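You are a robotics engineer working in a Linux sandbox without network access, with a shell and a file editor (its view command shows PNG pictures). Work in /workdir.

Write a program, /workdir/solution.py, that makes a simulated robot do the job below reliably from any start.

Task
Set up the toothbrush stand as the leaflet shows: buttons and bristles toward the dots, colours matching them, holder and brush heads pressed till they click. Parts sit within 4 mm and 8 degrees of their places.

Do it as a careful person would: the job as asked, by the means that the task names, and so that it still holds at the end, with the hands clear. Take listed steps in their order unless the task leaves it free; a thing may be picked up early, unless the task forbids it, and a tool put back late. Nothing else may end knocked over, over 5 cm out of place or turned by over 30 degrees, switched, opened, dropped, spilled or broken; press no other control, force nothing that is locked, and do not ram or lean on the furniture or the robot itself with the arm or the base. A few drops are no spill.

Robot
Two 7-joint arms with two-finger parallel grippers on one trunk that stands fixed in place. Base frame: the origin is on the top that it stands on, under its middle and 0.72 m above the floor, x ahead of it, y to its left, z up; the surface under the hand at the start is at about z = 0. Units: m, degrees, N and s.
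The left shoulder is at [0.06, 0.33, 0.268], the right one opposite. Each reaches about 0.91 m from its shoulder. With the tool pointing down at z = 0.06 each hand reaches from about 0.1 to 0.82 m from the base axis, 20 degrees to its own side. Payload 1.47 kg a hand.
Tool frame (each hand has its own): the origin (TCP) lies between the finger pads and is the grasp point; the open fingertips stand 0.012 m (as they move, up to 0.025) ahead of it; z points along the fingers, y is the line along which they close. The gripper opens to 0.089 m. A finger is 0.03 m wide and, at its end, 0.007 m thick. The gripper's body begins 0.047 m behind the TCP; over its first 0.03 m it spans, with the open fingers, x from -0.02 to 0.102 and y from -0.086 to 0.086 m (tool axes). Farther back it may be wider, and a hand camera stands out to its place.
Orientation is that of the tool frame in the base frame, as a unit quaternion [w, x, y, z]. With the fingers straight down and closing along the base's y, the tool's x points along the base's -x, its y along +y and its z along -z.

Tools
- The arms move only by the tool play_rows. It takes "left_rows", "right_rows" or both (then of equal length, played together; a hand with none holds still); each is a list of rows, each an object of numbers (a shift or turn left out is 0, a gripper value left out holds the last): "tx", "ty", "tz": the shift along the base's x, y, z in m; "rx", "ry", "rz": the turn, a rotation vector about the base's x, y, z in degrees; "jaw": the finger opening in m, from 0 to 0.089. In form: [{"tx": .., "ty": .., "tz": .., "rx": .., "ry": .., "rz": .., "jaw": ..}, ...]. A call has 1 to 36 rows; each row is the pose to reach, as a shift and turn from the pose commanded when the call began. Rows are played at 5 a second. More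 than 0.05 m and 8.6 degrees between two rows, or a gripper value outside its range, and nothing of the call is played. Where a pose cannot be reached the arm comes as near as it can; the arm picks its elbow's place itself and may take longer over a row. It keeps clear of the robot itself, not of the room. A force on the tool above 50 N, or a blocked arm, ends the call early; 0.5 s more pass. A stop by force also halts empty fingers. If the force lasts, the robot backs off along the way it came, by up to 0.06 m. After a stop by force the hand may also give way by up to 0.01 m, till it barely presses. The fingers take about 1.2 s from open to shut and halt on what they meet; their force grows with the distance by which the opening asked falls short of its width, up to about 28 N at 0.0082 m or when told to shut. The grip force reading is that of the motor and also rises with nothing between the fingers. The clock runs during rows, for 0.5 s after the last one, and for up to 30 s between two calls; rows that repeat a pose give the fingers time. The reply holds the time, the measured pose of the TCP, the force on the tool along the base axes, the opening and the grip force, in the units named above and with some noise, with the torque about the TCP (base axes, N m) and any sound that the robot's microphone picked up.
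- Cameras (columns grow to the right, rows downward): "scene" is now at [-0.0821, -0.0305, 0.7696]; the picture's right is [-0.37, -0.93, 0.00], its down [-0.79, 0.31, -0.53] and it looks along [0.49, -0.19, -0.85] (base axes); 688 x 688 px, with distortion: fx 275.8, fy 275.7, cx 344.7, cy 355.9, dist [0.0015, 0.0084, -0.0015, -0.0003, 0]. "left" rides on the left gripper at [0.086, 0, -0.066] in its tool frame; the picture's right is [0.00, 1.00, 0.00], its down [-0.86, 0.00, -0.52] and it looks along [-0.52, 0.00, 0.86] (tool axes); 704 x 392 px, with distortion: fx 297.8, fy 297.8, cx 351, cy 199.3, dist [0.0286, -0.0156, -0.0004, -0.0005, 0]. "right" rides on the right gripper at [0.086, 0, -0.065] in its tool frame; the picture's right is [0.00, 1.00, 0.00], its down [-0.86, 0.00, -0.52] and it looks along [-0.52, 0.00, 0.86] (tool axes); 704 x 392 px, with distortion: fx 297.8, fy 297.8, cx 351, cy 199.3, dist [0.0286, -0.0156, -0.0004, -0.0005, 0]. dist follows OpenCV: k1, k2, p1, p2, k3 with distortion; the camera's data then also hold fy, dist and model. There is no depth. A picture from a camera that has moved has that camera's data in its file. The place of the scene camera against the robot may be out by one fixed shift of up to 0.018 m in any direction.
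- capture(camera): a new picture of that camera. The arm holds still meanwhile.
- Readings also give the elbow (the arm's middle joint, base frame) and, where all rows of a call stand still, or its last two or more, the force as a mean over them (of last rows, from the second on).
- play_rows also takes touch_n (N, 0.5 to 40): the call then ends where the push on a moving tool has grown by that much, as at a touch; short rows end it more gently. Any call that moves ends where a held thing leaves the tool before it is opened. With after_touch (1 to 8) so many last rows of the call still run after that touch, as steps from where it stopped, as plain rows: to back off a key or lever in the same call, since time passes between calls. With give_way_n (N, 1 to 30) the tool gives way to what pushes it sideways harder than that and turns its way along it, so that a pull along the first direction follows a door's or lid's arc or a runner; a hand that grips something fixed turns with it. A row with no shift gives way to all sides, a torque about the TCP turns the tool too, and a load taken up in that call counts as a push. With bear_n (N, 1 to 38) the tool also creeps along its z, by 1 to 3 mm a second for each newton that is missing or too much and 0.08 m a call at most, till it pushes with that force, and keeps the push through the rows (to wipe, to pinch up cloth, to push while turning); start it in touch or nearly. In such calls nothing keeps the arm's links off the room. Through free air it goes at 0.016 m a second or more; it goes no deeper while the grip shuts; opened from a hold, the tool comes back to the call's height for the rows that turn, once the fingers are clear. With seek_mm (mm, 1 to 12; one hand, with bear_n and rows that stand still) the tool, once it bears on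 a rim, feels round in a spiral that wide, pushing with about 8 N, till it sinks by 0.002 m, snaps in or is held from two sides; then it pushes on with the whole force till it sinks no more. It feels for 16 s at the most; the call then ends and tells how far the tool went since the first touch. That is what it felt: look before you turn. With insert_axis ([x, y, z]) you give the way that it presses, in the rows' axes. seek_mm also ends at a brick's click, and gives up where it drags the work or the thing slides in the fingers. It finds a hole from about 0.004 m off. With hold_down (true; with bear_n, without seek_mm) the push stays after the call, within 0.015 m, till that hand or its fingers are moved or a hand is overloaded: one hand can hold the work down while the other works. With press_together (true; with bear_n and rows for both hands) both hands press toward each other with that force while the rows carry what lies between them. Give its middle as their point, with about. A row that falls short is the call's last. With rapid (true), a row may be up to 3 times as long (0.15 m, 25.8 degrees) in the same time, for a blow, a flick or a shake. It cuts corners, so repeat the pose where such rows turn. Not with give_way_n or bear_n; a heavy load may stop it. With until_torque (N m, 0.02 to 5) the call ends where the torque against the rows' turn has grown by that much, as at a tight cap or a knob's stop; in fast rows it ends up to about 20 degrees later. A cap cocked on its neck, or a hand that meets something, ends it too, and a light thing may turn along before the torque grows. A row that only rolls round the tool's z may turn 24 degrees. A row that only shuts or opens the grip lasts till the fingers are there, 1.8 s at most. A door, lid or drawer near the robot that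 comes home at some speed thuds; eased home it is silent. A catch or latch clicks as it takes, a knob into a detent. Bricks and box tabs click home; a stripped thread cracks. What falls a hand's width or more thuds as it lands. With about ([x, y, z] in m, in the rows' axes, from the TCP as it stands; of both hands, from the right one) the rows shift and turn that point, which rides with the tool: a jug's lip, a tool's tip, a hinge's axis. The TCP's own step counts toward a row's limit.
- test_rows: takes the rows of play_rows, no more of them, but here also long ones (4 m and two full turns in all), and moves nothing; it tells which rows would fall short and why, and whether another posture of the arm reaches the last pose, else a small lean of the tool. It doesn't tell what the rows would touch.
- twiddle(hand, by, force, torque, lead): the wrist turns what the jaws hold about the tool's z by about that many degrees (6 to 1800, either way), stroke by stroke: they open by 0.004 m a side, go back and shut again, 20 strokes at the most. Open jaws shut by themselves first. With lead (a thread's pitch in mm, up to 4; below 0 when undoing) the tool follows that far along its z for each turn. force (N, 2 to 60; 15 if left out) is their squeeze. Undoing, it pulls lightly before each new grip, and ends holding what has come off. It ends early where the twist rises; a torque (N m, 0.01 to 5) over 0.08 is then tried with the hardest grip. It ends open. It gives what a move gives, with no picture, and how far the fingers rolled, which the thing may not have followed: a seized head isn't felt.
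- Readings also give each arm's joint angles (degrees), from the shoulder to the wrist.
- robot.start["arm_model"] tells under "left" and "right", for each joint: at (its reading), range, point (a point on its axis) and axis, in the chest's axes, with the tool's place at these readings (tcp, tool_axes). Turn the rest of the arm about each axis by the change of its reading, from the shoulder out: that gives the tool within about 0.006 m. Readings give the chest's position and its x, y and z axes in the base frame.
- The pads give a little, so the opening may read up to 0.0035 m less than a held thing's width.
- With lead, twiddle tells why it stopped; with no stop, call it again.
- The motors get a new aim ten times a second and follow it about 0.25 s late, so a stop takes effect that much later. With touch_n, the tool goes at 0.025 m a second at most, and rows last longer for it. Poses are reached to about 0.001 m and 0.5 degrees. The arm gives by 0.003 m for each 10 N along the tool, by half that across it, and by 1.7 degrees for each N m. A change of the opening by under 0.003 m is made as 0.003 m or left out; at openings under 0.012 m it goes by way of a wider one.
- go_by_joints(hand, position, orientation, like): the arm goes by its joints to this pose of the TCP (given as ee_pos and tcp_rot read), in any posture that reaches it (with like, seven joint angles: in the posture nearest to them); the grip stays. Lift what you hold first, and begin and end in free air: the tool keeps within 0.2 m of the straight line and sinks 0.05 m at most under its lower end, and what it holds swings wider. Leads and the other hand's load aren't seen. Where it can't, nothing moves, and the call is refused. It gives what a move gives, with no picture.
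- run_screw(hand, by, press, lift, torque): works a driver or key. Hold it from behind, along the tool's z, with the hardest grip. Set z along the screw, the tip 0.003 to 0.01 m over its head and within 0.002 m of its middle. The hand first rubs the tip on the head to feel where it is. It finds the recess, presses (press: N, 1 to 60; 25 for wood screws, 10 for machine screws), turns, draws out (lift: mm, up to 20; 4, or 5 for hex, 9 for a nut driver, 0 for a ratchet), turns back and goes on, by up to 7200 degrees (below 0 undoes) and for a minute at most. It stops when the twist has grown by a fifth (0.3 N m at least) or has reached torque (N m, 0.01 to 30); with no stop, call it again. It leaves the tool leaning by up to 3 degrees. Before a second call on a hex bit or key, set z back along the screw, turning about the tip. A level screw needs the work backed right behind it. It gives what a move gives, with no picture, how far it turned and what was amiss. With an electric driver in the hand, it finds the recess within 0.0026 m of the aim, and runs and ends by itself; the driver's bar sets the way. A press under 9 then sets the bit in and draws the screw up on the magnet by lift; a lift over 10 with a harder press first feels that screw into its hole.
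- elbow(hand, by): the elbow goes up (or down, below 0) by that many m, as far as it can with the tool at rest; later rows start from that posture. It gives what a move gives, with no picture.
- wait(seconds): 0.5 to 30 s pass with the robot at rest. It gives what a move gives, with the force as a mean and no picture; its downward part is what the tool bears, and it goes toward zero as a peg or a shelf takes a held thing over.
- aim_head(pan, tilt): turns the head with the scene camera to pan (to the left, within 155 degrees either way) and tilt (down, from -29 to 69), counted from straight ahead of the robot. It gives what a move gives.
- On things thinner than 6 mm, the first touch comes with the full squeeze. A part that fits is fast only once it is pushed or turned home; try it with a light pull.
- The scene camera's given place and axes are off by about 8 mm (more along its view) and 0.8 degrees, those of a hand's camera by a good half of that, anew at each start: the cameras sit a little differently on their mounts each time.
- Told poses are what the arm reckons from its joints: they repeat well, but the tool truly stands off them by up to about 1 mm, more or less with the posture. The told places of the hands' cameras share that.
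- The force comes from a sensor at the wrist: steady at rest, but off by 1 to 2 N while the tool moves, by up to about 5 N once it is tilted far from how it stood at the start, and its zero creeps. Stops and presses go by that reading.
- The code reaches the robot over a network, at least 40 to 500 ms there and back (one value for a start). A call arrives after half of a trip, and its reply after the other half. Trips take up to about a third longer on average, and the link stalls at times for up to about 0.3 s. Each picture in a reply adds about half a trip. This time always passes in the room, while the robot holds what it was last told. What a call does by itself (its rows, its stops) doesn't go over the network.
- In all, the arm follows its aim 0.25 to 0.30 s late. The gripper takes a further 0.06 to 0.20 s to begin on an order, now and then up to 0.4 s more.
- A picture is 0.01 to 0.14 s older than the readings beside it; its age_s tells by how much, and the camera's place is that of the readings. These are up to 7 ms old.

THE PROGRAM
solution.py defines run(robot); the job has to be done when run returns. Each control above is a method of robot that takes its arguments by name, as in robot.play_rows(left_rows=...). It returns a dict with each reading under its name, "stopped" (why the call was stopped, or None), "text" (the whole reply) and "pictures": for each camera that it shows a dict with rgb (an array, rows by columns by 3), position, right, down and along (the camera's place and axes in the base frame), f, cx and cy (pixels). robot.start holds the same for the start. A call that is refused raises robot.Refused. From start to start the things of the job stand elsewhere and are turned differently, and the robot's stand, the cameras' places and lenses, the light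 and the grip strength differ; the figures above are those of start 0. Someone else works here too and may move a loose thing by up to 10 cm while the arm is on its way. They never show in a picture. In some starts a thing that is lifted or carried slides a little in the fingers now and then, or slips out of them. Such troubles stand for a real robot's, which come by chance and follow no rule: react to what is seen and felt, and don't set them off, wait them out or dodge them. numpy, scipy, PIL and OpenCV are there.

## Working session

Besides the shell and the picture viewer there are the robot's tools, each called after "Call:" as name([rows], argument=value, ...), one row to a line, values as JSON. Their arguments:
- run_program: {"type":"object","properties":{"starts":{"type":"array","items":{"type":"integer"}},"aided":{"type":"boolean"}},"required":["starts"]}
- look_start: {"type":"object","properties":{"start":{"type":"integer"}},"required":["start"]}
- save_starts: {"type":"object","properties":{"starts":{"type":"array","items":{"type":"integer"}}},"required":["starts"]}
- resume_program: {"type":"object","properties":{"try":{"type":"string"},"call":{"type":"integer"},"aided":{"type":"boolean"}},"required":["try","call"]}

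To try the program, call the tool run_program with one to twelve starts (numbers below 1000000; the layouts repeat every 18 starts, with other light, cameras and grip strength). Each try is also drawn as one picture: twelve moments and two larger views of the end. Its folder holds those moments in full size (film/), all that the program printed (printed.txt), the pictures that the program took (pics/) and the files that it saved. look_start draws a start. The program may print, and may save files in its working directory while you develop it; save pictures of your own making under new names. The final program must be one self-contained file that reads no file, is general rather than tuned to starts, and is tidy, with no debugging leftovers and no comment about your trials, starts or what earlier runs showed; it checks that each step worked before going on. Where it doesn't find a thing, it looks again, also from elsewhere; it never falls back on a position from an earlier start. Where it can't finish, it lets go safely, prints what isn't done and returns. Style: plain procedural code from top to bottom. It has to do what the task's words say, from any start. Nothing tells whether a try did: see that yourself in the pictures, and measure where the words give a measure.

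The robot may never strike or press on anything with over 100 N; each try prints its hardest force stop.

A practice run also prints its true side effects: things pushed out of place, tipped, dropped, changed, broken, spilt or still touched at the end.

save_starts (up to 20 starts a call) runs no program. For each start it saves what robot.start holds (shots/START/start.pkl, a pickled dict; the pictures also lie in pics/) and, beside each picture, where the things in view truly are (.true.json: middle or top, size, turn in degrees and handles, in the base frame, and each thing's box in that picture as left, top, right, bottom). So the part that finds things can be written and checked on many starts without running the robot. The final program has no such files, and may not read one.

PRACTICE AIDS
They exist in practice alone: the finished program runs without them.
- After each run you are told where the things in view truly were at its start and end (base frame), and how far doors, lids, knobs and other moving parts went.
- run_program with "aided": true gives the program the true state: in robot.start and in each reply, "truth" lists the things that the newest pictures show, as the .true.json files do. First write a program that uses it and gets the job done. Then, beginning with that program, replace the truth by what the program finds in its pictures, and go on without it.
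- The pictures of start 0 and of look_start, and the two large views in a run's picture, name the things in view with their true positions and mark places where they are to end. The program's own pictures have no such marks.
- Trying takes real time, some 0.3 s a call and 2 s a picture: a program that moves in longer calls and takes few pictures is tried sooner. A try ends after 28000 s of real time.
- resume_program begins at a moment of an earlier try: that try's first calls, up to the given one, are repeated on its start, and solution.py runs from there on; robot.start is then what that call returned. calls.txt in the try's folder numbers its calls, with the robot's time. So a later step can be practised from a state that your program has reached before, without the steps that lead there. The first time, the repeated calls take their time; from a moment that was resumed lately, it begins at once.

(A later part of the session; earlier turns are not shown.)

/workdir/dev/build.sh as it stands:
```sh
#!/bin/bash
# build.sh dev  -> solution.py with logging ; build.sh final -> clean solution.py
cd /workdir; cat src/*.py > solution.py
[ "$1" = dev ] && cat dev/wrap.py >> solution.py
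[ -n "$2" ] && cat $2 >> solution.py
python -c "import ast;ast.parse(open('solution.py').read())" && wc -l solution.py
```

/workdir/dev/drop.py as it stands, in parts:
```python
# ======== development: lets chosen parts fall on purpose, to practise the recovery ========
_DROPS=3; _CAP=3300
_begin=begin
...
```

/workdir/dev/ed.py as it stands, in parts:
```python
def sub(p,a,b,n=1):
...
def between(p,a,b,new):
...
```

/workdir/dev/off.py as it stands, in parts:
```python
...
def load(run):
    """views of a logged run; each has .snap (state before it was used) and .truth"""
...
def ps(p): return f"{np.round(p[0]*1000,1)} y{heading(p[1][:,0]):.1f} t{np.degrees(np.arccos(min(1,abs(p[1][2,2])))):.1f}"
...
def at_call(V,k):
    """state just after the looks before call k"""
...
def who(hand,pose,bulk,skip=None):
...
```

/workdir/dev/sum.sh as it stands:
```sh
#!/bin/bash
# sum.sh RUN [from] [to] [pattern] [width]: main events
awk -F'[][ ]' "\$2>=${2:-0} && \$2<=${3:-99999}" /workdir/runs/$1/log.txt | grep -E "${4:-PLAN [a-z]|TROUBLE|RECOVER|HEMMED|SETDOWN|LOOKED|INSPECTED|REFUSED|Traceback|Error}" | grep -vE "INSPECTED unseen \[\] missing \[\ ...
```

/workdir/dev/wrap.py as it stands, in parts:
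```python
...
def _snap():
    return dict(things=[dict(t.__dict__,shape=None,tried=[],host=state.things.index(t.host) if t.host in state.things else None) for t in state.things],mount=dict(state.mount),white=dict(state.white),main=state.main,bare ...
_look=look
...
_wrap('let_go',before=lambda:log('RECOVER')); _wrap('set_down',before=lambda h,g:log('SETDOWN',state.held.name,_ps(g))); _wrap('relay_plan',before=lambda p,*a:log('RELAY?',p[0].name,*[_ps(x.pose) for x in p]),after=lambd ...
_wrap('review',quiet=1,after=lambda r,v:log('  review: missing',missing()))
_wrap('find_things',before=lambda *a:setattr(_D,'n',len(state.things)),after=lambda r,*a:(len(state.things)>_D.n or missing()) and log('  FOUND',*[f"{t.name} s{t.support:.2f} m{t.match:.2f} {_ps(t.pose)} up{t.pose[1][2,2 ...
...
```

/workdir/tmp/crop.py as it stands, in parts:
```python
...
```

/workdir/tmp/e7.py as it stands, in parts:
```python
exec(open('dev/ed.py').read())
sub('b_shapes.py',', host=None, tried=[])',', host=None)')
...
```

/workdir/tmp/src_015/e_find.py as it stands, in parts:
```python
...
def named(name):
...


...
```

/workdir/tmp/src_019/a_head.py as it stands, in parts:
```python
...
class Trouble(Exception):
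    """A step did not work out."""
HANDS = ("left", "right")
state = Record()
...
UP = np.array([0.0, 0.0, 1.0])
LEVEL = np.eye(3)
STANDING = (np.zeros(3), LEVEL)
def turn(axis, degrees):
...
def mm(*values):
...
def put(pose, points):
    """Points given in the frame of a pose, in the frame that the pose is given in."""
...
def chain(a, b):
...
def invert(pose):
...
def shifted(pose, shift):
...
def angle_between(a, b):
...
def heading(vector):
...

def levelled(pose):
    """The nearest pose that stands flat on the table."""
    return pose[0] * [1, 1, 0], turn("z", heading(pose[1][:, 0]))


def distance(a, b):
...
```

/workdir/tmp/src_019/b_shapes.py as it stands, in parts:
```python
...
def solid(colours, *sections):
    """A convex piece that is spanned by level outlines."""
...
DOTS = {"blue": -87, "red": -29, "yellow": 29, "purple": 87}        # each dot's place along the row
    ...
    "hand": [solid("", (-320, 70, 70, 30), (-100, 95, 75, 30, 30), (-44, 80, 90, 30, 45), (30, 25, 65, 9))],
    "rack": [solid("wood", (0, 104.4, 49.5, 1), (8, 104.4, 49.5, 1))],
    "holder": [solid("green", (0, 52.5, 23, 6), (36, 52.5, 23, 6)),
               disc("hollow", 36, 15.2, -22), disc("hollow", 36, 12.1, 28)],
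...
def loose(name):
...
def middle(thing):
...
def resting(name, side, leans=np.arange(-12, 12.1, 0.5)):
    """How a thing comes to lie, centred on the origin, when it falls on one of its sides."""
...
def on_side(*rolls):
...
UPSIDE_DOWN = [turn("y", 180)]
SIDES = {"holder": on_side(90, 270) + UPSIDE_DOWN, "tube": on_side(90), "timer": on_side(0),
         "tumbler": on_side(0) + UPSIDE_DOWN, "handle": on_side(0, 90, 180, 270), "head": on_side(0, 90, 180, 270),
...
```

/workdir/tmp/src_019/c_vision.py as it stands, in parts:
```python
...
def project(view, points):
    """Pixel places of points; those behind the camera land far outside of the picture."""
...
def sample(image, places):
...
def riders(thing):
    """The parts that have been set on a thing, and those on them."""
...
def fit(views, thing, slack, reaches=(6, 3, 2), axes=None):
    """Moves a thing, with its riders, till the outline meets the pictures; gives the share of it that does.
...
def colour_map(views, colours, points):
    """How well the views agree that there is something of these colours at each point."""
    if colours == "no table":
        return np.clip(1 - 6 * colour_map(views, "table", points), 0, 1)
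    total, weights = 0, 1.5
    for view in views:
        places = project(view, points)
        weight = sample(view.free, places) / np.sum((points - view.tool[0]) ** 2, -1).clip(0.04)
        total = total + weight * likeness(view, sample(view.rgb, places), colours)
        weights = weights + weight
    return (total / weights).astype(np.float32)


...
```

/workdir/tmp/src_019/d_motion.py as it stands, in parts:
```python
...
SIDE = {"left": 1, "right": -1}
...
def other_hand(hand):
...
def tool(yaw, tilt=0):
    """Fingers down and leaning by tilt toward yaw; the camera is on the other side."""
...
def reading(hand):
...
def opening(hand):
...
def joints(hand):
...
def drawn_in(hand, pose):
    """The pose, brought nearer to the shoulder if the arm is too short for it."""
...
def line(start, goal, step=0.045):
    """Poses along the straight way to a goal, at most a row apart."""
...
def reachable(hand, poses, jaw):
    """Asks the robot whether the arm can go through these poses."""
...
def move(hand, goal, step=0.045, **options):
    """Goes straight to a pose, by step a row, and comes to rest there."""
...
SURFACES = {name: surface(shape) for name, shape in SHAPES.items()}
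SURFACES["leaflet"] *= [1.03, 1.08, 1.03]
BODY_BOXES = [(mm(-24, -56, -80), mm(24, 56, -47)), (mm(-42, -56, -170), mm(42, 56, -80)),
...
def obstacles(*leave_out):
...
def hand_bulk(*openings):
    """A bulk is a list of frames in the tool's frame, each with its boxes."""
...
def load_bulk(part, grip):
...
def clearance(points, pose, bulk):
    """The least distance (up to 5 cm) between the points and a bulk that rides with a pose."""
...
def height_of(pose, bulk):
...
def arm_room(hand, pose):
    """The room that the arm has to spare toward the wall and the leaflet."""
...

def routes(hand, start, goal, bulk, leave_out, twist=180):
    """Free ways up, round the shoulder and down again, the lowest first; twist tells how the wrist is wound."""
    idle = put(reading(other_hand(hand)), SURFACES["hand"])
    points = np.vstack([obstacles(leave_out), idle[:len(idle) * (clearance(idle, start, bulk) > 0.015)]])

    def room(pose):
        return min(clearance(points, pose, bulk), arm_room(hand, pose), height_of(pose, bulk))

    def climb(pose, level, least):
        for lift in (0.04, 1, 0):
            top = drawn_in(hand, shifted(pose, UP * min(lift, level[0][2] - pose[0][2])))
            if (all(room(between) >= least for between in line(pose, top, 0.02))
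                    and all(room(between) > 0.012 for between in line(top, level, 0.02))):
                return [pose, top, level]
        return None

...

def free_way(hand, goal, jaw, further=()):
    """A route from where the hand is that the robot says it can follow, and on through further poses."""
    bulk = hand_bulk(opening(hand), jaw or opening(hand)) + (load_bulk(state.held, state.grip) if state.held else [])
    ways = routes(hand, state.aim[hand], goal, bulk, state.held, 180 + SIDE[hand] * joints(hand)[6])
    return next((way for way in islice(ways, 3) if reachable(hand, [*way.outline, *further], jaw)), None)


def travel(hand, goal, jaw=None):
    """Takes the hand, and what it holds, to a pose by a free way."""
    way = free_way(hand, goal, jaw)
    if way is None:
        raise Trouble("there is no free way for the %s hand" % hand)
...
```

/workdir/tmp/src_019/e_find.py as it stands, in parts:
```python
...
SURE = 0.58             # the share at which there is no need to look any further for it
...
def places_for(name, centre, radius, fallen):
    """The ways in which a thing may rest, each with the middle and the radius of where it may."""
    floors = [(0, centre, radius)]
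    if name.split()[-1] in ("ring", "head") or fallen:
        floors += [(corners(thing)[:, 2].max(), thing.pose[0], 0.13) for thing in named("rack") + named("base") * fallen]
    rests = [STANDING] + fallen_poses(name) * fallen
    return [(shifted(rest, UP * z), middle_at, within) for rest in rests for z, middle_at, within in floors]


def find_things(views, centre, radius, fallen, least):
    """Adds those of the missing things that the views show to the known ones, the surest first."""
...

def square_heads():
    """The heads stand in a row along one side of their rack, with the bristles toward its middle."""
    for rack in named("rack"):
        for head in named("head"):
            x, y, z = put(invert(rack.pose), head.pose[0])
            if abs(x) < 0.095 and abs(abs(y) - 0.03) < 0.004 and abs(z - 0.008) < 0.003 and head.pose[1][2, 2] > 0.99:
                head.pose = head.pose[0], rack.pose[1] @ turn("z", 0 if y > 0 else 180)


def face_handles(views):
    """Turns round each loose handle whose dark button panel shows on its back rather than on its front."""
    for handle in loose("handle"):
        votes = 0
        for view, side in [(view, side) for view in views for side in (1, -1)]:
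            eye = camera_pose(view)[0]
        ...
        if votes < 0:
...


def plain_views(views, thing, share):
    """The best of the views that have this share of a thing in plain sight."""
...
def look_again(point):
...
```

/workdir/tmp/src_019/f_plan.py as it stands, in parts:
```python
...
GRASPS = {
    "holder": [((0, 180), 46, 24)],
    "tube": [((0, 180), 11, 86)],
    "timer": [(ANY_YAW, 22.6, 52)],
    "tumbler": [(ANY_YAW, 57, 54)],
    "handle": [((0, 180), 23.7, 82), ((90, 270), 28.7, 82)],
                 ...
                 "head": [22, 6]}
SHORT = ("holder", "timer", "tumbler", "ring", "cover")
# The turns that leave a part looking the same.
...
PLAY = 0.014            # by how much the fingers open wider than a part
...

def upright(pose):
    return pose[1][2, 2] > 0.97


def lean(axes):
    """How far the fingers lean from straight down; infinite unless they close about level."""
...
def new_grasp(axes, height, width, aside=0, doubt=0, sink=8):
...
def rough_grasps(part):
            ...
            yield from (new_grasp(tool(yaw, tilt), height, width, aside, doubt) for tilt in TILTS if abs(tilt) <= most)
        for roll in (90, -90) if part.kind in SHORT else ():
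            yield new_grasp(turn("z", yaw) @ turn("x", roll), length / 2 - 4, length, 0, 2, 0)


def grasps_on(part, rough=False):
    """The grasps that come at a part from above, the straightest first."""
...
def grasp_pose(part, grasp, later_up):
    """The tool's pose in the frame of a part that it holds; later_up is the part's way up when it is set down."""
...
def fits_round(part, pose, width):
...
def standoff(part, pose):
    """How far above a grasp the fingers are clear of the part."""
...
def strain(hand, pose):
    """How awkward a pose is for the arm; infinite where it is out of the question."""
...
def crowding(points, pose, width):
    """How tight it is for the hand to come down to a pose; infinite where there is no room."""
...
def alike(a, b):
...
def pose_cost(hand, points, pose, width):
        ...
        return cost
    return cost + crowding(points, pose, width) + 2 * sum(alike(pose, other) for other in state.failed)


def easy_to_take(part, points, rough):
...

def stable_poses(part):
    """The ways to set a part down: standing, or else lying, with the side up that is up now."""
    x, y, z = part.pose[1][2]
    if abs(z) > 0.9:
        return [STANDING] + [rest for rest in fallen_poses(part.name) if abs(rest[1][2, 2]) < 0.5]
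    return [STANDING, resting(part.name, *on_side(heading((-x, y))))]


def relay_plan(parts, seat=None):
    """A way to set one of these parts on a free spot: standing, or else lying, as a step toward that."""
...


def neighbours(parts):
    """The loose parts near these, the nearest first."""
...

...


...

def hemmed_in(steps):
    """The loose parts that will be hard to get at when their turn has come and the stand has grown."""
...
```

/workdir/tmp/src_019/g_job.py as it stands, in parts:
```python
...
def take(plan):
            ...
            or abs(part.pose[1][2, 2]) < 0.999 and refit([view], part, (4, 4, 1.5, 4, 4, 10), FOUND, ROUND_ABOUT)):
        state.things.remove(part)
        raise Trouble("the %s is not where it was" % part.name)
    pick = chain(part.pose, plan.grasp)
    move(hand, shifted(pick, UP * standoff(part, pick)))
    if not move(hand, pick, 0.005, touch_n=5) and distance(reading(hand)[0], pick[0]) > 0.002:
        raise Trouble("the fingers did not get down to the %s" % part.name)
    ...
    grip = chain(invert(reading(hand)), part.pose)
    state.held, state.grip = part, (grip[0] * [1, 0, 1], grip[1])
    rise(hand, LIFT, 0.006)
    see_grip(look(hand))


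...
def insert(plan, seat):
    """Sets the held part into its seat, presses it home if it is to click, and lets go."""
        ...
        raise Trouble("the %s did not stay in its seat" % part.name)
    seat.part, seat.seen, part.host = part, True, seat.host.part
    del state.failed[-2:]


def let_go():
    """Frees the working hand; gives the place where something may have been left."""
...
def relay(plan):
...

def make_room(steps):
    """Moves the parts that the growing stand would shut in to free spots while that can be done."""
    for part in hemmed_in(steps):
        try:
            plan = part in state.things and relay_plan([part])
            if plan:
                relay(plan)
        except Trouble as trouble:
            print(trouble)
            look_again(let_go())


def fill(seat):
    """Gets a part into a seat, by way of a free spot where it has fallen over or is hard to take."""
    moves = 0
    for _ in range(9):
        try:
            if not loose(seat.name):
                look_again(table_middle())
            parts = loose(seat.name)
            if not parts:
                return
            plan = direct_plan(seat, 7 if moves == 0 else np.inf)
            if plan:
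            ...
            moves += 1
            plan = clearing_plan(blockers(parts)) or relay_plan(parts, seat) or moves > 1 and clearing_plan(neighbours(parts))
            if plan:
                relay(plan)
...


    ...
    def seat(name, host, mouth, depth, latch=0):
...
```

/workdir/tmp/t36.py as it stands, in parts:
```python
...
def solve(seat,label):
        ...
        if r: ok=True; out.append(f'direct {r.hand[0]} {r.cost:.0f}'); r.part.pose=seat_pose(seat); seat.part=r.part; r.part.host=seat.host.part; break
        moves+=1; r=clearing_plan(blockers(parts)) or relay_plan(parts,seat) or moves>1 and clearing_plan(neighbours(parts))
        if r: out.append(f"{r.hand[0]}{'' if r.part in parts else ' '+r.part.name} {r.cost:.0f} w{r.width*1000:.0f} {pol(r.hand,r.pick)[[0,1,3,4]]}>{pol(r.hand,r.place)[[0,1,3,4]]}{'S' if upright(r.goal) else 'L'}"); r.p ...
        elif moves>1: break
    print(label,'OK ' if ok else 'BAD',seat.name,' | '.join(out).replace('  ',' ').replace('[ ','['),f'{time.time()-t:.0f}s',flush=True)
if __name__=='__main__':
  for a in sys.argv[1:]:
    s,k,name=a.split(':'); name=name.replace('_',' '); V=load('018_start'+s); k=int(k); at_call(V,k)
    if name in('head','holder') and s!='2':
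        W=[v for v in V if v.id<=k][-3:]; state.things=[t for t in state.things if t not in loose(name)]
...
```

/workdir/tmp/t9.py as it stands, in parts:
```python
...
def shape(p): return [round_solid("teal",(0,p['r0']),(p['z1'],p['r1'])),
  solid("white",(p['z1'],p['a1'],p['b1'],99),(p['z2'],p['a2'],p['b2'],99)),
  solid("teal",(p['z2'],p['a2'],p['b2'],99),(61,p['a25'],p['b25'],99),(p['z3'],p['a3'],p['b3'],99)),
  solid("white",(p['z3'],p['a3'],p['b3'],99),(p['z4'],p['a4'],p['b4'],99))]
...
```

```bash
cd /workdir && cat dev/ed.py && cat > tmp/e1.py <<'E'
exec(open('dev/ed.py').read())
B,C,D,E,F,G=['src/'+n+'.py' for n in 'b_shapes c_vision d_motion e_find f_plan g_job'.split()]
sub(B,'''    "rack": [solid("wood", (0, 104.4, 49.5, 1), (8, 104.4, 49.5, 1))],''',
'''    "rack": [solid("wood", (0, 104.4, 49.5, 1), (8, 104.4, 49.5, 1))]
    + [solid("", (8, 2, 2, 2, x, y), (14, 2, 2, 2, x, y)) for x in (-84, -28, 28, 84) for y in (-30, 30)],''')
sub(B,'"holder": on_side(90, 270) + UPSIDE_DOWN','"holder": on_side(0, 90, 180, 270) + UPSIDE_DOWN')
sub(C,'total, weights = 0, 1.5','total, weights = np.zeros(points.shape[:-1]), 1.5')
sub(D,'SURFACES["leaflet"] *= [1.03, 1.08, 1.03]','SURFACES["leaflet"] *= 1 + SURFACES["leaflet"][:, 2:].clip(0, 0.1) * [0.3, 0.8, 0.3]')
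sub(D,'''def routes(hand, start, goal, bulk, leave_out, twist=180):
    """Free ways up, round the shoulder and down again, the lowest first; twist tells how the wrist is wound."""
    idle = put(reading(other_hand(hand)), SURFACES["hand"])
    points = np.vstack([obstacles(leave_out), idle[:len(idle) * (clearance(idle, start, bulk) > 0.015)]])

    def room(pose):
        return min(clearance(points, pose, bulk), arm_room(hand, pose), height_of(pose, bulk))
''','''def room_gauge(hand, start, bulk, leave_out):
    """A function that tells how much room a pose leaves round the arm and the bulk that it carries."""
    idle = put(reading(other_hand(hand)), SURFACES["hand"])
    points = np.vstack([obstacles(leave_out), idle[:len(idle) * (clearance(idle, start, bulk) > 0.015)]])
    return lambda pose: min(clearance(points, pose, bulk), arm_room(hand, pose), height_of(pose, bulk))


def routes(hand, start, goal, bulk, leave_out, twist=180):
    """Free ways up, round the shoulder and down again, the lowest first; twist tells how the wrist is wound."""
    room = room_gauge(hand, start, bulk, leave_out)
''')
sub(D,'''def free_way(hand, goal, jaw, further=()):
    """A route from where the hand is that the robot says it can follow, and on through further poses."""
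    bulk = hand_bulk(opening(hand), jaw or opening(hand)) + (load_bulk(state.held, state.grip) if state.held else [])
    ways = routes(hand, state.aim[hand], goal, bulk, state.held, 180 + SIDE[hand] * joints(hand)[6])
    return next((way for way in islice(ways, 3) if reachable(hand, [*way.outline, *further], jaw)), None)


def travel(hand, goal, jaw=None):
    """Takes the hand, and what it holds, to a pose by a free way."""
    way = free_way(hand, goal, jaw)
''','''def present_bulk(hand, jaw):
    return hand_bulk(opening(hand), jaw or opening(hand)) + (load_bulk(state.held, state.grip) if state.held else [])


def free_way(hand, goal, jaw, further=()):
    """A route from where the hand is that the robot says it can follow, and on through further poses."""
    ways = routes(hand, state.aim[hand], goal, present_bulk(hand, jaw), state.held, 180 + SIDE[hand] * joints(hand)[6])
    return next((way for way in islice(ways, 3) if reachable(hand, [*way.outline, *further], jaw)), None)


def get_clear(hand):
    """If a hand is shut in, takes it a little way toward where there is more room; gives whether it did."""
    start = state.aim[hand]
    room = room_gauge(hand, start, present_bulk(hand, None), state.held)

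    def can_rise(pose):
        higher = drawn_in(hand, shifted(pose, UP * 0.05))
        return room(higher) > 0.02 and reachable(hand, [pose, higher], None)

    if can_rise(start):
        return False
    goals = [shifted(start, turn("z", yaw) @ mm(70, 0, z)) for z in (0, 50) for yaw in range(0, 360, 30)]
    rooms = [[room(pose) for pose in line(start, goal, 0.01)] for goal in goals]
    for spare, goal in sorted(zip(rooms, goals), key=lambda way: -np.mean(way[0])):
        if min(spare) >= min(room(start), 0.003) and can_rise(goal):
            return move(hand, goal, 0.005, touch_n=5)
    return False


def travel(hand, goal, jaw=None):
    """Takes the hand, and what it holds, to a pose by a free way."""
    way = free_way(hand, goal, jaw)
    if way is None and get_clear(hand):
        way = free_way(hand, goal, jaw)
''')
between(E,'''    floors = [(0, centre, radius)]''','''    rests = [STANDING] + fallen''','''    carriers = named("rack") * (name.split()[-1] in ("ring", "head"))
    if fallen:
        carriers = named("rack") + named("base") + named("holder")
    floors = [(0, centre, radius)]
    floors += [(put(thing.pose, thing.shape[0].points)[:, 2].max(), thing.pose[0], 0.13) for thing in carriers]
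''')
between(E,'''def square_heads():''','''def face_handles''','''def face_head(views, head):
    """Turns a standing head about its axis till its bristles show where they are; gives whether it had to."""
    before, trials = head.pose, []
    for yaw in range(0, 360, 30):
        head.pose = chain(before, (np.zeros(3), turn("z", yaw)))
        trials.append((fit(views, head, (2, 2, 0.2, 0, 0, 20), (5, 3, 2, 2), LEVEL), head.pose))
    support, pose = max(trials, key=lambda trial: trial[0])
    turned = support > trials[0][0] + 0.05 and angle_between(pose[1], before[1]) > 12
    head.pose = pose if turned else before
    return turned


def face_heads(views):
    """On their rack the heads stand in a row along one side, with the bristles toward its middle."""
    for head in [head for head in loose("head") if upright(head.pose)]:
        for rack in named("rack"):
            x, y, z = put(invert(rack.pose), head.pose[0])
            if abs(x) < 0.095 and abs(abs(y) - 0.03) < 0.004 and abs(z - 0.008) < 0.003:
                head.pose = head.pose[0], rack.pose[1] @ turn("z", 0 if y > 0 else 180)
                break
        else:
            face_head(plain_views(views, head, 0.7), head)


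def face_covers(views):
    """A standing cover has its open end up if its top shows dark."""
    for cover in [cover for colour in DOTS for cover in loose(colour + " cover") if abs(cover.pose[1][2, 2]) > 0.97]:
        top = middle(cover) + np.array([mm(x, y, 12.7) for x in (-2, 2) for y in (-2, 2)])
        lights = [np.mean((sample(view.rgb, project(view, top)[None])[0] / state.white[view.hand]).max(1))
                  for view in plain_views(views, cover, 0.9)]
        if lights and (np.median(lights) < 0.33) == upright(cover.pose):
            cover.pose = chain(cover.pose, (mm(0, 0, 25.4), UPSIDE_DOWN[0]))


''')
sub(E,'''    square_heads()
    face_handles(views)
''','''    face_heads(views)
    face_covers(views)
    face_handles(views)
''')
sub(F,'''def upright(pose):
    return pose[1][2, 2] > 0.97


''','')
sub('src/a_head.py','''def levelled(pose):''','''def upright(pose):
    return pose[1][2, 2] > 0.97


def levelled(pose):''')
sub(F,'SHORT = ("holder", "timer", "tumbler", "ring", "cover")','SHORT = ("holder", "timer", "tumbler", "ring", "cover", "head")')
sub(F,'''        for roll in (90, -90) if part.kind in SHORT else ():
            yield new_grasp(turn("z", yaw) @ turn("x", roll), length / 2 - 4, length, 0, 2, 0)
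''','''        for roll in (90, -90) if part.kind in SHORT else ():
            for aside in (0, 11, -11) if part.kind in ("cover", "head") else (0,):
                yield new_grasp(turn("z", yaw) @ turn("x", roll), length / 2 - 4, length, aside, 2 + abs(aside) / 5, 0)
''')
between(F,'''def stable_poses(part):''','''def relay_plan''','''def stable_poses(part):
    """The ways to set a part down: standing, or else lying on a side that it can be turned to or has now."""
    x, y, z = part.pose[1][2]
    sides = on_side(0, 90, 180, 270) if abs(z) > 0.9 or part.kind == "holder" else on_side(heading((-x, y)))
    return [STANDING] + [resting(part.name, side) for side in sides + UPSIDE_DOWN * int(z < -0.9)]


''')
sub(G,'''    pick = chain(part.pose, plan.grasp)
    move(hand, shifted(pick, UP * standoff(part, pick)))
''','''    if part.kind == "head" and upright(part.pose) and face_head([view], part):
        raise Trouble("the head faces another way than it seemed")
    pick = chain(part.pose, plan.grasp)
    move(hand, shifted(pick, UP * standoff(part, pick)))
''')
E
python tmp/e1.py && grep -n "def places_for" -A12 src/e_find.py && grep -n "def face_handles" -B3 src/e_find.py | head
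```

```text
def sub(p,a,b,n=1):
    p='/workdir/src/'+p; s=open(p).read(); assert s.count(a)>=1,(p,a); open(p,'w').write(s.replace(a,b) if n==0 else s.replace(a,b,n))
def between(p,a,b,new):
    p='/workdir/src/'+p; s=open(p).read(); i=s.index(a); j=s.index(b,i) if b else len(s); open(p,'w').write(s[:i]+new+s[j:])Traceback (most recent call last):
  File "/workdir/tmp/e1.py", line 3, in <module>
    sub(B,'''    "rack": [solid("wood", (0, 104.4, 49.5, 1), (8, 104.4, 49.5, 1))],''',
    ~~~^^^^^^^^^^^^^^^^^^^^^^^^^^^^^^^^^^^^^^^^^^^^^^^^^^^^^^^^^^^^^^^^^^^^^^^^^^^^^^^^
    '''    "rack": [solid("wood", (0, 104.4, 49.5, 1), (8, 104.4, 49.5, 1))]
    ^^^^^^^^^^^^^^^^^^^^^^^^^^^^^^^^^^^^^^^^^^^^^^^^^^^^^^^^^^^^^^^^^^^^^^^^
        + [solid("", (8, 2, 2, 2, x, y), (14, 2, 2, 2, x, y)) for x in (-84, -28, 28, 84) for y in (-30, 30)],''')
        ^^^^^^^^^^^^^^^^^^^^^^^^^^^^^^^^^^^^^^^^^^^^^^^^^^^^^^^^^^^^^^^^^^^^^^^^^^^^^^^^^^^^^^^^^^^^^^^^^^^^^^^^^^
  File "<string>", line 2, in sub
FileNotFoundError: [Errno 2] No such file or directory: '/workdir/src/src/b_shapes.py'
```

```bash
cd /workdir && sed -i "s#\['src/'+n+'.py'#[n+'.py'#; s#sub('src/a_head.py'#sub('a_head.py'#" tmp/e1.py && python tmp/e1.py && grep -n "def places_for" -A12 src/e_find.py && grep -n "def face_handles" -B3 src/e_find.py | head; sed -i "s#V=load('018_start'+s)#V=load(os.environ.get('R','018')+'_start'+s)#; s#if name in('head','holder') and s!='2':#if os.environ.get('REFIND'):#" tmp/t36.py
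(R=019 python tmp/t36.py 35:1041:purple_cover 19:790:head; R=019 python tmp/t36.py 22:132:holder) 2>&1 | cut -c1-400 & R=019 REFIND=1 python tmp/t36.py $(grep -E "FORCED DROP yellow" runs/019_start29/log.txt | awk -F'[][ ]' '{print "29:"$2+19":yellow_ring"}') 2>&1 | cut -c1-400; wait; dev/sum.sh 019_start29 0 9999 "FORCED|FOUND|LOOKED" 150 | tail -12
```

```text
103:def places_for(name, centre, radius, fallen):
104-    """The ways in which a thing may rest, each with the middle and the radius of where it may."""
105-    carriers = named("rack") * (name.split()[-1] in ("ring", "head"))
106-    if fallen:
107-        carriers = named("rack") + named("base") + named("holder")
108-    floors = [(0, centre, radius)]
109-    floors += [(put(thing.pose, thing.shape[0].points)[:, 2].max(), thing.pose[0], 0.13) for thing in carriers]
110-    rests = [STANDING] + fallen_poses(name) * fallen
111-    return [(shifted(rest, UP * z), middle_at, within) for rest in rests for z, middle_at, within in floors]
112-
113-
114-def find_things(views, centre, radius, fallen, least):
115-    """Adds those of the missing things that the views show to the known ones, the surest first."""
163-            cover.pose = chain(cover.pose, (mm(0, 0, 25.4), UPSIDE_DOWN[0]))
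164-
165-
166:def face_handles(views):
29:602:yellow_ring BAD yellow ring  16s
35:1041:purple_cover OK  purple cover l 9 w20 [12 -38 340 -60]>[39 48 202 30]L | l 5 w20 [36 45 248 -66]>[40 43 238 24]S | direct l 0 25s
19:790:head OK  head l 11 w68 [50 -8 320  0]>[32 22 153  0]L | l 7 w11 [31 24 84 32]>[49 44 267 -60]S | direct l 1 7s
22:132:holder OK  holder l 11 w46 [38 -56 233 -48]>[50 -70 180 42]L | l 7 w46 [47 -70 180 -60]>[45 -70 300 30]S | direct l 0 8s
[96 124s] FOUND rack s0.75 m0.77 [601.5 445.1 0. ] y46.6 t0.0 up1.00; holder s0.85 m0.60 [126.5 155.1 -0. ] y-5.8 t0.0 up1.00; tumbler s0.95 m0.47 [28
[265 397s] FORCED DROP handle 0 16 [206.2 43.7 29.9] y-130.1 t0.2
[293 436s] LOOKED missing []
[339 503s] FORCED DROP handle 5 25 [194.1 -104.2 169.7] y-71.9 t0.1
[357 531s] FOUND handle s0.84 m0.87 [177.2 -115.4 14.1] y-104.0 t89.9 up-0.00; missing [] cpu4
[357 531s] LOOKED missing []
[443 684s] LOOKED missing []
[480 745s] LOOKED missing []
[583 893s] FORCED DROP yellow ring 8 10 [360.4 418.2 177.6] y-4.4 t0.3
[601 921s] FOUND yellow ring s0.72 m0.16 [364.3 423.8 55.9] y59.4 t44.3 up-0.72; missing [] cpu1
[601 921s] LOOKED missing []
```

```bash
cd /workdir && (python tmp/t35.py 2>&1 | cut -c1-200 | tail -14) & cd /workdir && cat > tmp/t41.py <<'E'
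import sys; sys.path.insert(0,'dev')
from off import *
import collections
def blocked(c):
  pts=obstacles(c); res=collections.Counter()
  for hand in HANDS:
    for g in grasps_on(c,True):
      pose=grasp_pose(c,g,UP); pick=chain(c.pose,pose)
      if not fits_round(c,pose,g.width): res[hand,'self']+=1; continue
      s=strain(hand,pick)
      if s==np.inf: res[hand,'strain']+=1; continue
      cr=crowding(pts,pick,g.width)
      if cr==np.inf: res[hand,who(hand,pick,hand_bulk(g.width+PLAY),c)[1]]+=1; continue
      res[hand,'ok']+=1
  print(res)
if __name__=='__main__':
  V=load('019_start29'); at_call(V,601); W=[v for v in V if v.id<=601][-3:]
  state.things.remove(loose('yellow ring')[0]); find_things(W,W[0].tool[0]*[1,1,0],.45,True,SURE); c=loose('yellow ring')[0]; print(ps(c.pose),c.support,c.match, put(invert(named('holder')[0].pose),c.pose[0])); blocked(c)
E
python tmp/t41.py; python tmp/crop.py 29:yellow_ring:$(grep "look left" runs/019_start29/log.txt | awk -F'[][ ]' '$2>583 && $2<=601{printf "%s,",$2}' | sed 's/,$//'); wait
```

```text
[361.8 421.4  47. ] y10.3 t0.0 0.8980972340696709 0.61675805 [-0.0466  0.012   0.036 ]
Counter({('right', 'strain'): 322, ('left', 'tube'): 152, ('left', 'handle'): 86, ('left', 'strain'): 60, ('right', 'handle'): 27, ('left', 'base'): 21, ('left', 'blue ring'): 17, ('left', 'timer'): 15, ('left', 'tumbler'): 9, ('right', 'base'): 9, ('right', 'blue ring'): 2})
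```

View /workdir/tmp/a.png

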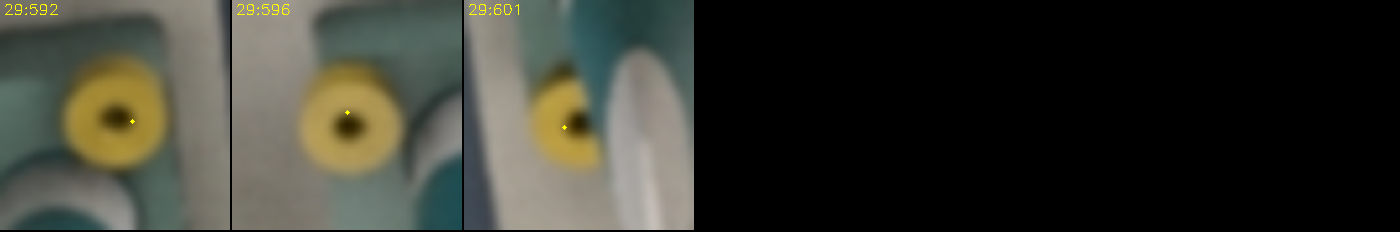

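```bash
cd /workdir && cat > tmp/e2.py <<'E'
exec(open('dev/ed.py').read())
B,C,D,E,F,G=[n+'.py' for n in 'b_shapes c_vision d_motion e_find f_plan g_job'.split()]
between(F,'def neighbours(parts):','def hemmed_in','''def neighbours(parts, seated):
    """The loose parts near these, or else the seated ones that lift straight out, the nearest first."""
    def gap(thing):
        return min(distance(middle(thing)[:2], middle(part)[:2]) for part in parts)

    kinds = ("tube", "timer", "tumbler", "handle") if seated else GRASPS
    others = [thing for thing in state.things
              if thing.kind in kinds and bool(thing.host) == seated and not riders(thing) and thing not in parts]
    return [thing for thing in sorted(others, key=gap) if gap(thing) < 0.13]


def blockers(parts, seated):
    """If none of these parts is easy to take: the neighbours without which one would be."""
    def easy_without(*things):
        return any(easy_to_take(part, obstacles(part, *things), not upright(part.pose)) for part in parts)

    return [] if easy_without() else [thing for thing in neighbours(parts, seated) if easy_without(thing)]


def clearing_plan(things):
    return next((plan for plan in (relay_plan([thing]) for thing in things) if plan), None)


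def helping_plan(seat, last_resort):
    """A move toward filling a seat whose part can't be taken straight there."""
    parts = loose(seat.name)
    plan = clearing_plan(blockers(parts, False)) or relay_plan(parts, seat)
    if plan is None and last_resort:
        plan = clearing_plan(blockers(parts, True) + neighbours(parts, False))
    return plan


''')
sub(G,'''            parts = loose(seat.name)
            if not parts:
                return
''','''            if not loose(seat.name):
                return
''')
sub(G,'''            plan = clearing_plan(blockers(parts)) or relay_plan(parts, seat) or moves > 1 and clearing_plan(neighbours(parts))
''','''            plan = helping_plan(seat, moves > 1)
''')
sub(G,'''    state.held, state.grip = part, (grip[0] * [1, 0, 1], grip[1])
''','''    state.held, state.grip = part, (grip[0] * [1, 0, 1], grip[1])
    if part.host:
        part.host = part.seat.part = None
''')
sub(G,"seat.part, seat.seen, part.host = part, True, seat.host.part","seat.part, seat.seen, part.seat, part.host = part, True, seat, seat.host.part")
sub(G,'''        state.things.remove(part)
        raise Trouble("the %s is not where it was" % part.name)''','''        if part.host is None:
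            state.things.remove(part)
        raise Trouble("the %s is not where it was" % part.name)''')
E
python tmp/e2.py; sed -i "s/r=clearing_plan(blockers(parts)) or relay_plan(parts,seat) or moves>1 and clearing_plan(neighbours(parts))/r=helping_plan(seat,moves>1)/; s/r.part.pose=r.goal$/r.part.pose=r.goal; r.part.host=None/" tmp/t36.py; sed -i "s/dict(t.__dict__,shape=None,tried=\[\]/dict(t.__dict__,shape=None,seat=None/" dev/wrap.py
(R=019 REFIND=1 python tmp/t36.py 29:601:yellow_ring; R=018 REFIND=1 python tmp/t36.py 13:729:head) 2>&1 | cut -c1-400 > tmp/o1.txt & cat tmp/t35.py | head -20; wait; cat tmp/o1.txt
```

```text
"""offline: the survey's search on recorded views"""
import sys,time; sys.path.insert(0,'dev')
from off import *
for run in sys.argv[1:]:
    V=load(run); L=open(f'runs/{run}/log.txt').read().split('\n'); b=next(int(x[1:].split()[0]) for x in L if 'have' in x)
    W=[v for v in V if v.id<=b]; restore(V[len(W)].snap); old=[t for t in state.things if t.name in WANTED]
    state.things=[t for t in state.things if t.name not in WANTED]; t=time.time(); [without_known(v) for v in W]; t1=time.time()-t
    find_things(W,table_middle(),.75,False,FOUND); square_heads(); face_handles(W)
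    err=[(round(min([distance(middle(o),middle(n))*1000 for n in named(o.name)],default=99)),o.name) for o in old]
    yaw=max(min(angle_between(o.pose[1],n.pose[1]) for n in named('handle') if distance(o.pose[0],n.pose[0])<.02) for o in old if o.name=='handle')
    print(run,len(W),f'paint {t1:.1f}s all {time.time()-t:.0f}s',missing(),[e for e in err if e[0]>1],f'handle yaw {yaw:.0f}',min((round(n.support,2),n.name) for n in state.things if n.name in WANTED),flush=True)
29:601:yellow_ring OK  yellow ring l tube 1 w11 [32 12 122  0]>[43 36 180  0]S | direct l 0 25s
13:729:head OK  head r tumbler 1 w57 [30 46 180  0]>[45  0 165  0]S | r 6 w11 [38 49 24 2]>[48 -18 60  2]L | r 5 w11 [47 -19 266 -56]>[53 -19 207 30]S | direct r 2 33s
```

```bash
cd /workdir && sed -i 's/square_heads()/face_heads(W); face_covers(W); assert all(upright(t.pose) for t in state.things)/' tmp/t35.py && (python tmp/t35.py 019_start{18,19,20,21,22,25} > tmp/o1.txt 2>&1 & python tmp/t35.py 019_start{27,29,30,31,32,35} > tmp/o2.txt 2>&1; wait); cat tmp/o1.txt tmp/o2.txt | cut -c1-200; dev/sum.sh 019_start30 0 9999 "stopped on|FORCED|FOUND|HEMM" 150 | tail -12;  for s in 19 30 35; do grep -B3 "TROUBLE in travel : the .* stopped" runs/019_start$s/log.txt | cut -c1-200; done
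```

```text
019_start18 15 paint 0.3s all 41s [] [] handle yaw 0 (np.float64(0.66), 'head')
019_start19 15 paint 0.3s all 43s [] [] handle yaw 1 (np.float64(0.67), 'head')
019_start20 15 paint 0.3s all 40s [] [] handle yaw 1 (np.float64(0.62), 'tube')
019_start21 15 paint 0.3s all 43s [] [] handle yaw 0 (np.float64(0.69), 'head')
019_start22 15 paint 0.3s all 40s [] [] handle yaw 0 (np.float64(0.64), 'head')
019_start25 15 paint 0.2s all 41s [] [] handle yaw 1 (np.float64(0.63), 'rack')
019_start27 15 paint 0.3s all 41s [] [] handle yaw 1 (np.float64(0.71), 'head')
019_start29 15 paint 0.4s all 41s [] [] handle yaw 1 (np.float64(0.64), 'tube')
019_start30 15 paint 0.3s all 40s [] [] handle yaw 1 (np.float64(0.6), 'head')
019_start31 15 paint 0.3s all 44s [] [] handle yaw 1 (np.float64(0.69), 'head')
019_start32 15 paint 0.3s all 38s [] [] handle yaw 0 (np.float64(0.71), 'head')
019_start35 15 paint 0.3s all 38s [] [] handle yaw 0 (np.float64(0.59), 'head')
[94 130s] HEMMED ['blue cover'] 1
[105 172s] TROUBLE in travel : the right hand was stopped on its way
[163 264s] HEMMED ['blue cover'] 1
[174 281s] TROUBLE in travel : the right hand was stopped on its way
[252 404s] HEMMED ['blue cover'] 1
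[297 478s] FOUND blue cover s0.95 m0.77 [337.1 -629.2 0. ] y150.7 t0.0 up1.00; missing [] cpu2
[539 862s] FORCED DROP purple ring 3 19 [343.2 65. 89.8] y-6.7 t0.1
[558 892s] FOUND purple ring s0.91 m0.93 [343.2 65.1 0. ] y9.7 t0.0 up1.00; missing [] cpu1
[616 980s] FORCED DROP head 2 12 [316.6 3.2 50. ] y-36.2 t5.8
[633 1007s] FOUND head s0.77 m0.75 [326. 3.2 15.7] y66.0 t88.0 up-0.03; missing [] cpu9
[863 1388s] FORCED DROP red cover 2 13 [440. -225.1 50. ] y139.3 t0.3
[881 1417s] FOUND red cover s0.89 m0.84 [441.7 -225.9 0. ] y140.5 t0.0 up1.00; missing [] cpu2
[413 750s]   GRIP handle d[0.3 0.7 0.3] r[-0.2  0.   0.5] s0.97
[413 750s] SETDOWN handle [345. 450.   0.] y111.4 t0.0
[415 753s]   l n12  [157.5  18.  106.5] F [0.6, 0.1, 0.5] jaw 14.4/0.2 [ 45  -8  37 145 -15  55 137] stopped in row 4 (left hand): the held thing left the tool; the commanded pose is now the measured 
[415 753s] TROUBLE in travel : the left hand was stopped on its way
[103 169s]   r n6  [ 244.9 -120.2  184.4] F [-0.2, -0.2, -0.1] jaw 36.0/0.0 [ 21 -40  25 156  18  63 -18]  
[104 170s]   r n1 JOINTS [ 245.1 -120.2  184.8] F [-0.1, 0.0, -0.1] jaw 36.0/0.0 [ 37 -37  11 156   8  60  -9]  
[105 172s]   r n9  [ 125.6 -262.   107.4] F [0.4, -0.9, -0.3] jaw 36.0/0.1 [ 36 -34  14 169   5  81  -8]  {'right hand out of reach, approached as far as the arm can': "row 6 (row 6: the arm would mee
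[105 172s] TROUBLE in travel : the right hand was stopped on its way
--
[172 278s]   r n4  [208.2 -92.9 183.9] F [0.1, 0.1, -0.1] jaw 37.2/0.1 [ 37 -38  20 156  14  62 -19]  
[173 279s]   r n1 JOINTS [208.5 -93.1 184.1] F [0.1, 0.3, -0.2] jaw 37.2/0.0 [ 52 -37   6 156   4  60 -11]  
[174 281s]   r n9  [ 125.  -260.8  109.5] F [0.2, -0.6, -0.2] jaw 37.2/0.0 [ 50 -36   9 169  -1  81 -10]  {'right hand out of reach, approached as far as the arm can': "row 6 (row 6: the arm would mee
[174 281s] TROUBLE in travel : the right hand was stopped on its way
[1021 1526s] INSERT purple cover
[1023 1530s]   l n17  [260.5 333.9 180.6] F [-0.4, 0.0, -0.7] jaw 16.7/22.1 [  2 -60  -3 168  -3  72  24]  
[1024 1532s]   l n9  [252.1 275.4 240.4] F [-0.2, -0.2, -0.5] jaw 8.1/0.0 [ 20 -60  -3 158  -3  82  -2] stopped in row 6 (left hand): the held thing left the tool; the commanded pose is now the measur
[1024 1532s] TROUBLE in travel : the left hand was stopped on its way
```

```bash
cd /workdir && dev/sum.sh 019_start30 94 300 "PLAN blue|would meet" 330 | grep -v "test (" | cut -c1-330; grep -h "PLAN blue cover\|would meet" runs/018_start12/log.txt | grep -v " test " | cut -c1-250 | head; echo; grep -l "out of reach" runs/019_*/log.txt; for s in 21 19; do grep -B6 "no free way" runs/019_start$s/log.txt | cut -c1-170 | head -8; done
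```

```text
[99 130s] PLAN blue cover 1391 right w22 cost6.5 rough pick[9 46 4 182 36] place[40 -45 4 135 36]
[105 172s] r n9 [125.6 -262. 107.4] F [0.4, -0.9, -0.3] jaw 36.0/0.1 [36 -34 14 169 5 81 -8] {'right hand out of reach, approached as far as the arm can': "row 6 (row 6: the arm would meet the robot's body; short by 0.038 m and 0.0 degrees)"}
[168 264s] PLAN blue cover 1396 right w23 cost7.6 rough pick[9 47 4 187 36] place[41 -45 4 147 36]
[174 281s] r n9 [125. -260.8 109.5] F [0.2, -0.6, -0.2] jaw 37.2/0.0 [50 -36 9 169 -1 81 -10] {'right hand out of reach, approached as far as the arm can': "row 6 (row 6: the arm would meet the robot's body; short by 0.039 m and 0.0 degrees)"}
[257 404s] PLAN blue cover 1282 right w20 cost7.9 rough pick[11 44 3 175 24] place[41 -47 3 120 24]
[96 120s] PLAN blue cover 1203 right w22 cost6.5 rough pick[  9  46   4 181  36] place[ 40 -45   4 135  36]
[102 161s]   r n9  [ 125.2 -262.8  109.2] F [0.0, -0.6, 0.1] jaw 35.6/0.0 [ 36 -35  12 169   5  81  -6]  {'right hand out of reach, approached as far as the arm can': "row 6 (row 6: the arm would meet the robot's body; short by 0.039 m and 0.0 degree
[165 247s] PLAN blue cover 1201 right w23 cost7.6 rough pick[  9  46   4 187  36] place[ 41 -45   4 147  36]
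[171 266s]   r n9  [ 125.4 -261.1  109.7] F [0.0, -0.3, 0.0] jaw 37.2/0.0 [ 49 -35   8 169  -1  81  -9]  {'right hand out of reach, approached as far as the arm can': "row 6 (row 6: the arm would meet the robot's body; short by 0.039 m and 0.0 degree
[255 381s] PLAN blue cover 1201 right w23 cost7.9 rough pick[ 11  51   3 193  30] place[ 42 -46   3 158  30]
[261 400s]   r n8  [ 126.7 -248.2  105.2] F [0.7, 0.3, 0.6] jaw 37.6/0.1 [ 56 -42  11 172  -1  78 -16]  {'right hand out of reach, approached as far as the arm can': "row 5 (row 5: the arm would meet the robot's body; short by 0.039 m and 0.0 degrees
[349 530s] PLAN blue cover 977 right w22 cost8.3 rough pick[ 11  46   3 181  24] place[ 41 -47   3 133  24]

runs/019_start30/log.txt
runs/019_start31/log.txt
[159 257s]   look left
[159 257s]   GRIP timer d[0.2 0.2 0.3] r[ 0. -0.  0.] s0.74
[159 257s] INSERT timer
[160 257s]   test (row 4: the arm would meet the other arm; short by 0.032 m and 4.0 degrees; another posture of the arm reaches the last pose)
[161 257s]   test (row 4: the arm would meet the other arm; short by 0.023 m and 3.0 degrees; another posture of the arm reaches the last pose)
[162 257s]   test (row 5: the arm would meet the other arm; short by 0.029 m and 4.0 degrees; another posture of the arm reaches the last pose)
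[162 257s] TROUBLE in travel : there is no free way for the left hand
--
[457 835s]   l n6  [280.  -96.6 227.8] F [0.4, 0.6, 0.4] jaw 88.5/0.1 [ 68   5   2 111 -16  69 113]  
[458 835s]   look left
[460 840s]   l n18  [153.7  45.1 227.2] F [0.4, 0.4, 0.4] jaw 88.9/0.1 [ 90 -36 -16 147 -10  67  29]  
[461 842s]   l n1 JOINTS [154.   45.2 227.1] F [0.6, 0.4, 0.4] jaw 88.5/0.1 [ 73 -34  -1 148  -1  66  20]  
[462 844s]   l n10  [ 263.5 -219.7  227.2] F [0.7, 0.5, 0.5] jaw 88.5/0.0 [ 70  12   2 106  -7  47  23]  
[463 844s]   look left
[463 844s] TROUBLE in travel : there is no free way for the left hand
```

```bash
cd /workdir && ls runs/019_start18 | head -20; head -c 600 runs/019_start18/printed.txt; ls runs/019_start18/film | head -20; tail -2 runs/019_start18/calls.txt | cut -c1-200; cat dev/ins.py | head -30
```

```text
calls.txt
film
film.png
log.txt
pics
printed.txt
solution.py
views.pkl
the tumbler is not where it was
forced drop
forced drop
forced drop
The toothbrush stand is set up.
00_0s.png
01_61s.png
02_110s.png
03_158s.png
04_287s.png
05_445s.png
06_684s.png
07_895s.png
08_1108s.png
09_1294s.png
10_1595s.png
11_1879s.png
970 1877.2 s go_by_joints
971 1879.2 s play_rows
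"""one line per insertion"""
import sys,re
for run in sys.argv[1:]:
    out=[];cur=None
    for l in open(f'/workdir/runs/{run}/log.txt'):
        if 'INSERT' in l: cur=[''.join(w[0] if i==0 and len(l.split())>4 else w[:4] for i,w in enumerate(l.split()[3:]))]; out.append(cur); F=0
        elif cur is None: continue
        elif 'LOWER' in l:
            m=re.search(r'LOWER (\d+)N left (\S+) side \[\s*(\S+)\s+(\S+)\s*\]\s*(\S*)',l); cur.append(f"{'' if m[1]=='5' else m[1]+':'}{m[2]}{'*' if 'snap' in m[5] and m[1]!='5' else ''}")
        elif 'TROUBLE' in l: cur.append('!'); cur=None
        elif 'SET' in l: cur=None
    print(run,' | '.join(' '.join(c) for c in out))
```

View /workdir/runs/019_start18/film.png

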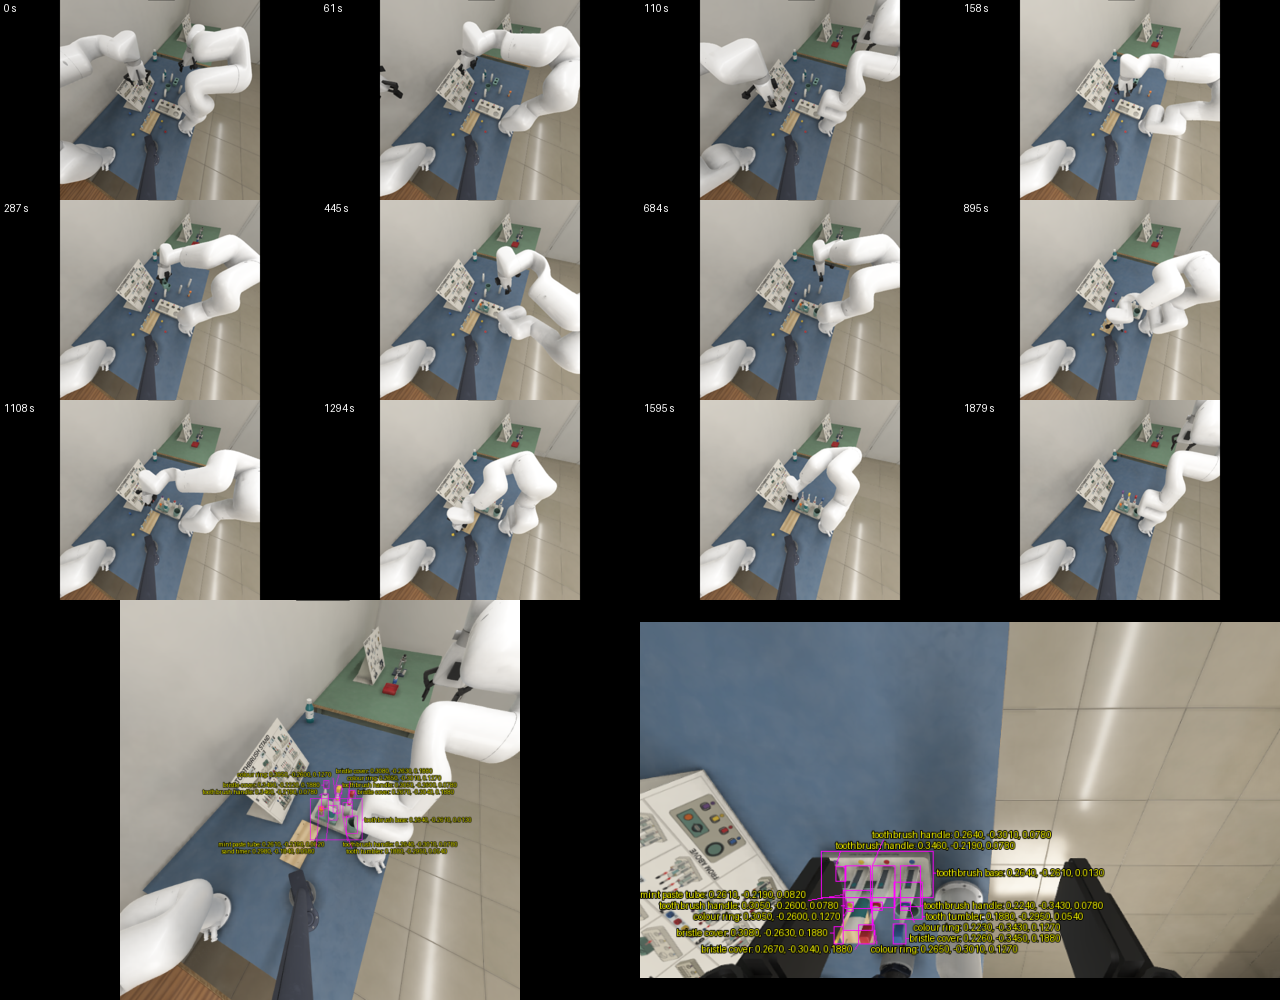

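```bash
cd /workdir && cat > tmp/e3.py <<'E'
exec(open('dev/ed.py').read())
B,C,D,E,F,G=[n+'.py' for n in 'b_shapes c_vision d_motion e_find f_plan g_job'.split()]
sub(F,'+ 2 * sum(alike(pose, other)','+ 4 * sum(alike(pose, other)')
between(G,'def make_room(steps):','def fill(seat)','''def make_room(steps):
    """Moves the parts that the growing stand would shut in to free spots while that can be done."""
    moved = []
    for _ in range(5):
        try:
            plan = clearing_plan([part for part in hemmed_in(steps) if part not in moved])
            if plan is None:
                return
            relay(plan)
            moved.append(plan.part)
        except Trouble as trouble:
            print(trouble)
            look_again(let_go())


''')
E
python tmp/e3.py; sed -i 's/_DROPS=3; _CAP=3300/_DROPS=3; _CAP=2700/' dev/drop.py; sed -i "s/^_wrap('review'/_wrap('get_clear',after=lambda r,h:r and log('GOTCLEAR')); _wrap('face_head',quiet=1,after=lambda r,v,h:r and log('FACED head',len(v),_ps(h.pose)))\n_wrap('review'/" dev/wrap.py; dev/build.sh dev dev/drop.py
```

```text
1942 solution.py
```

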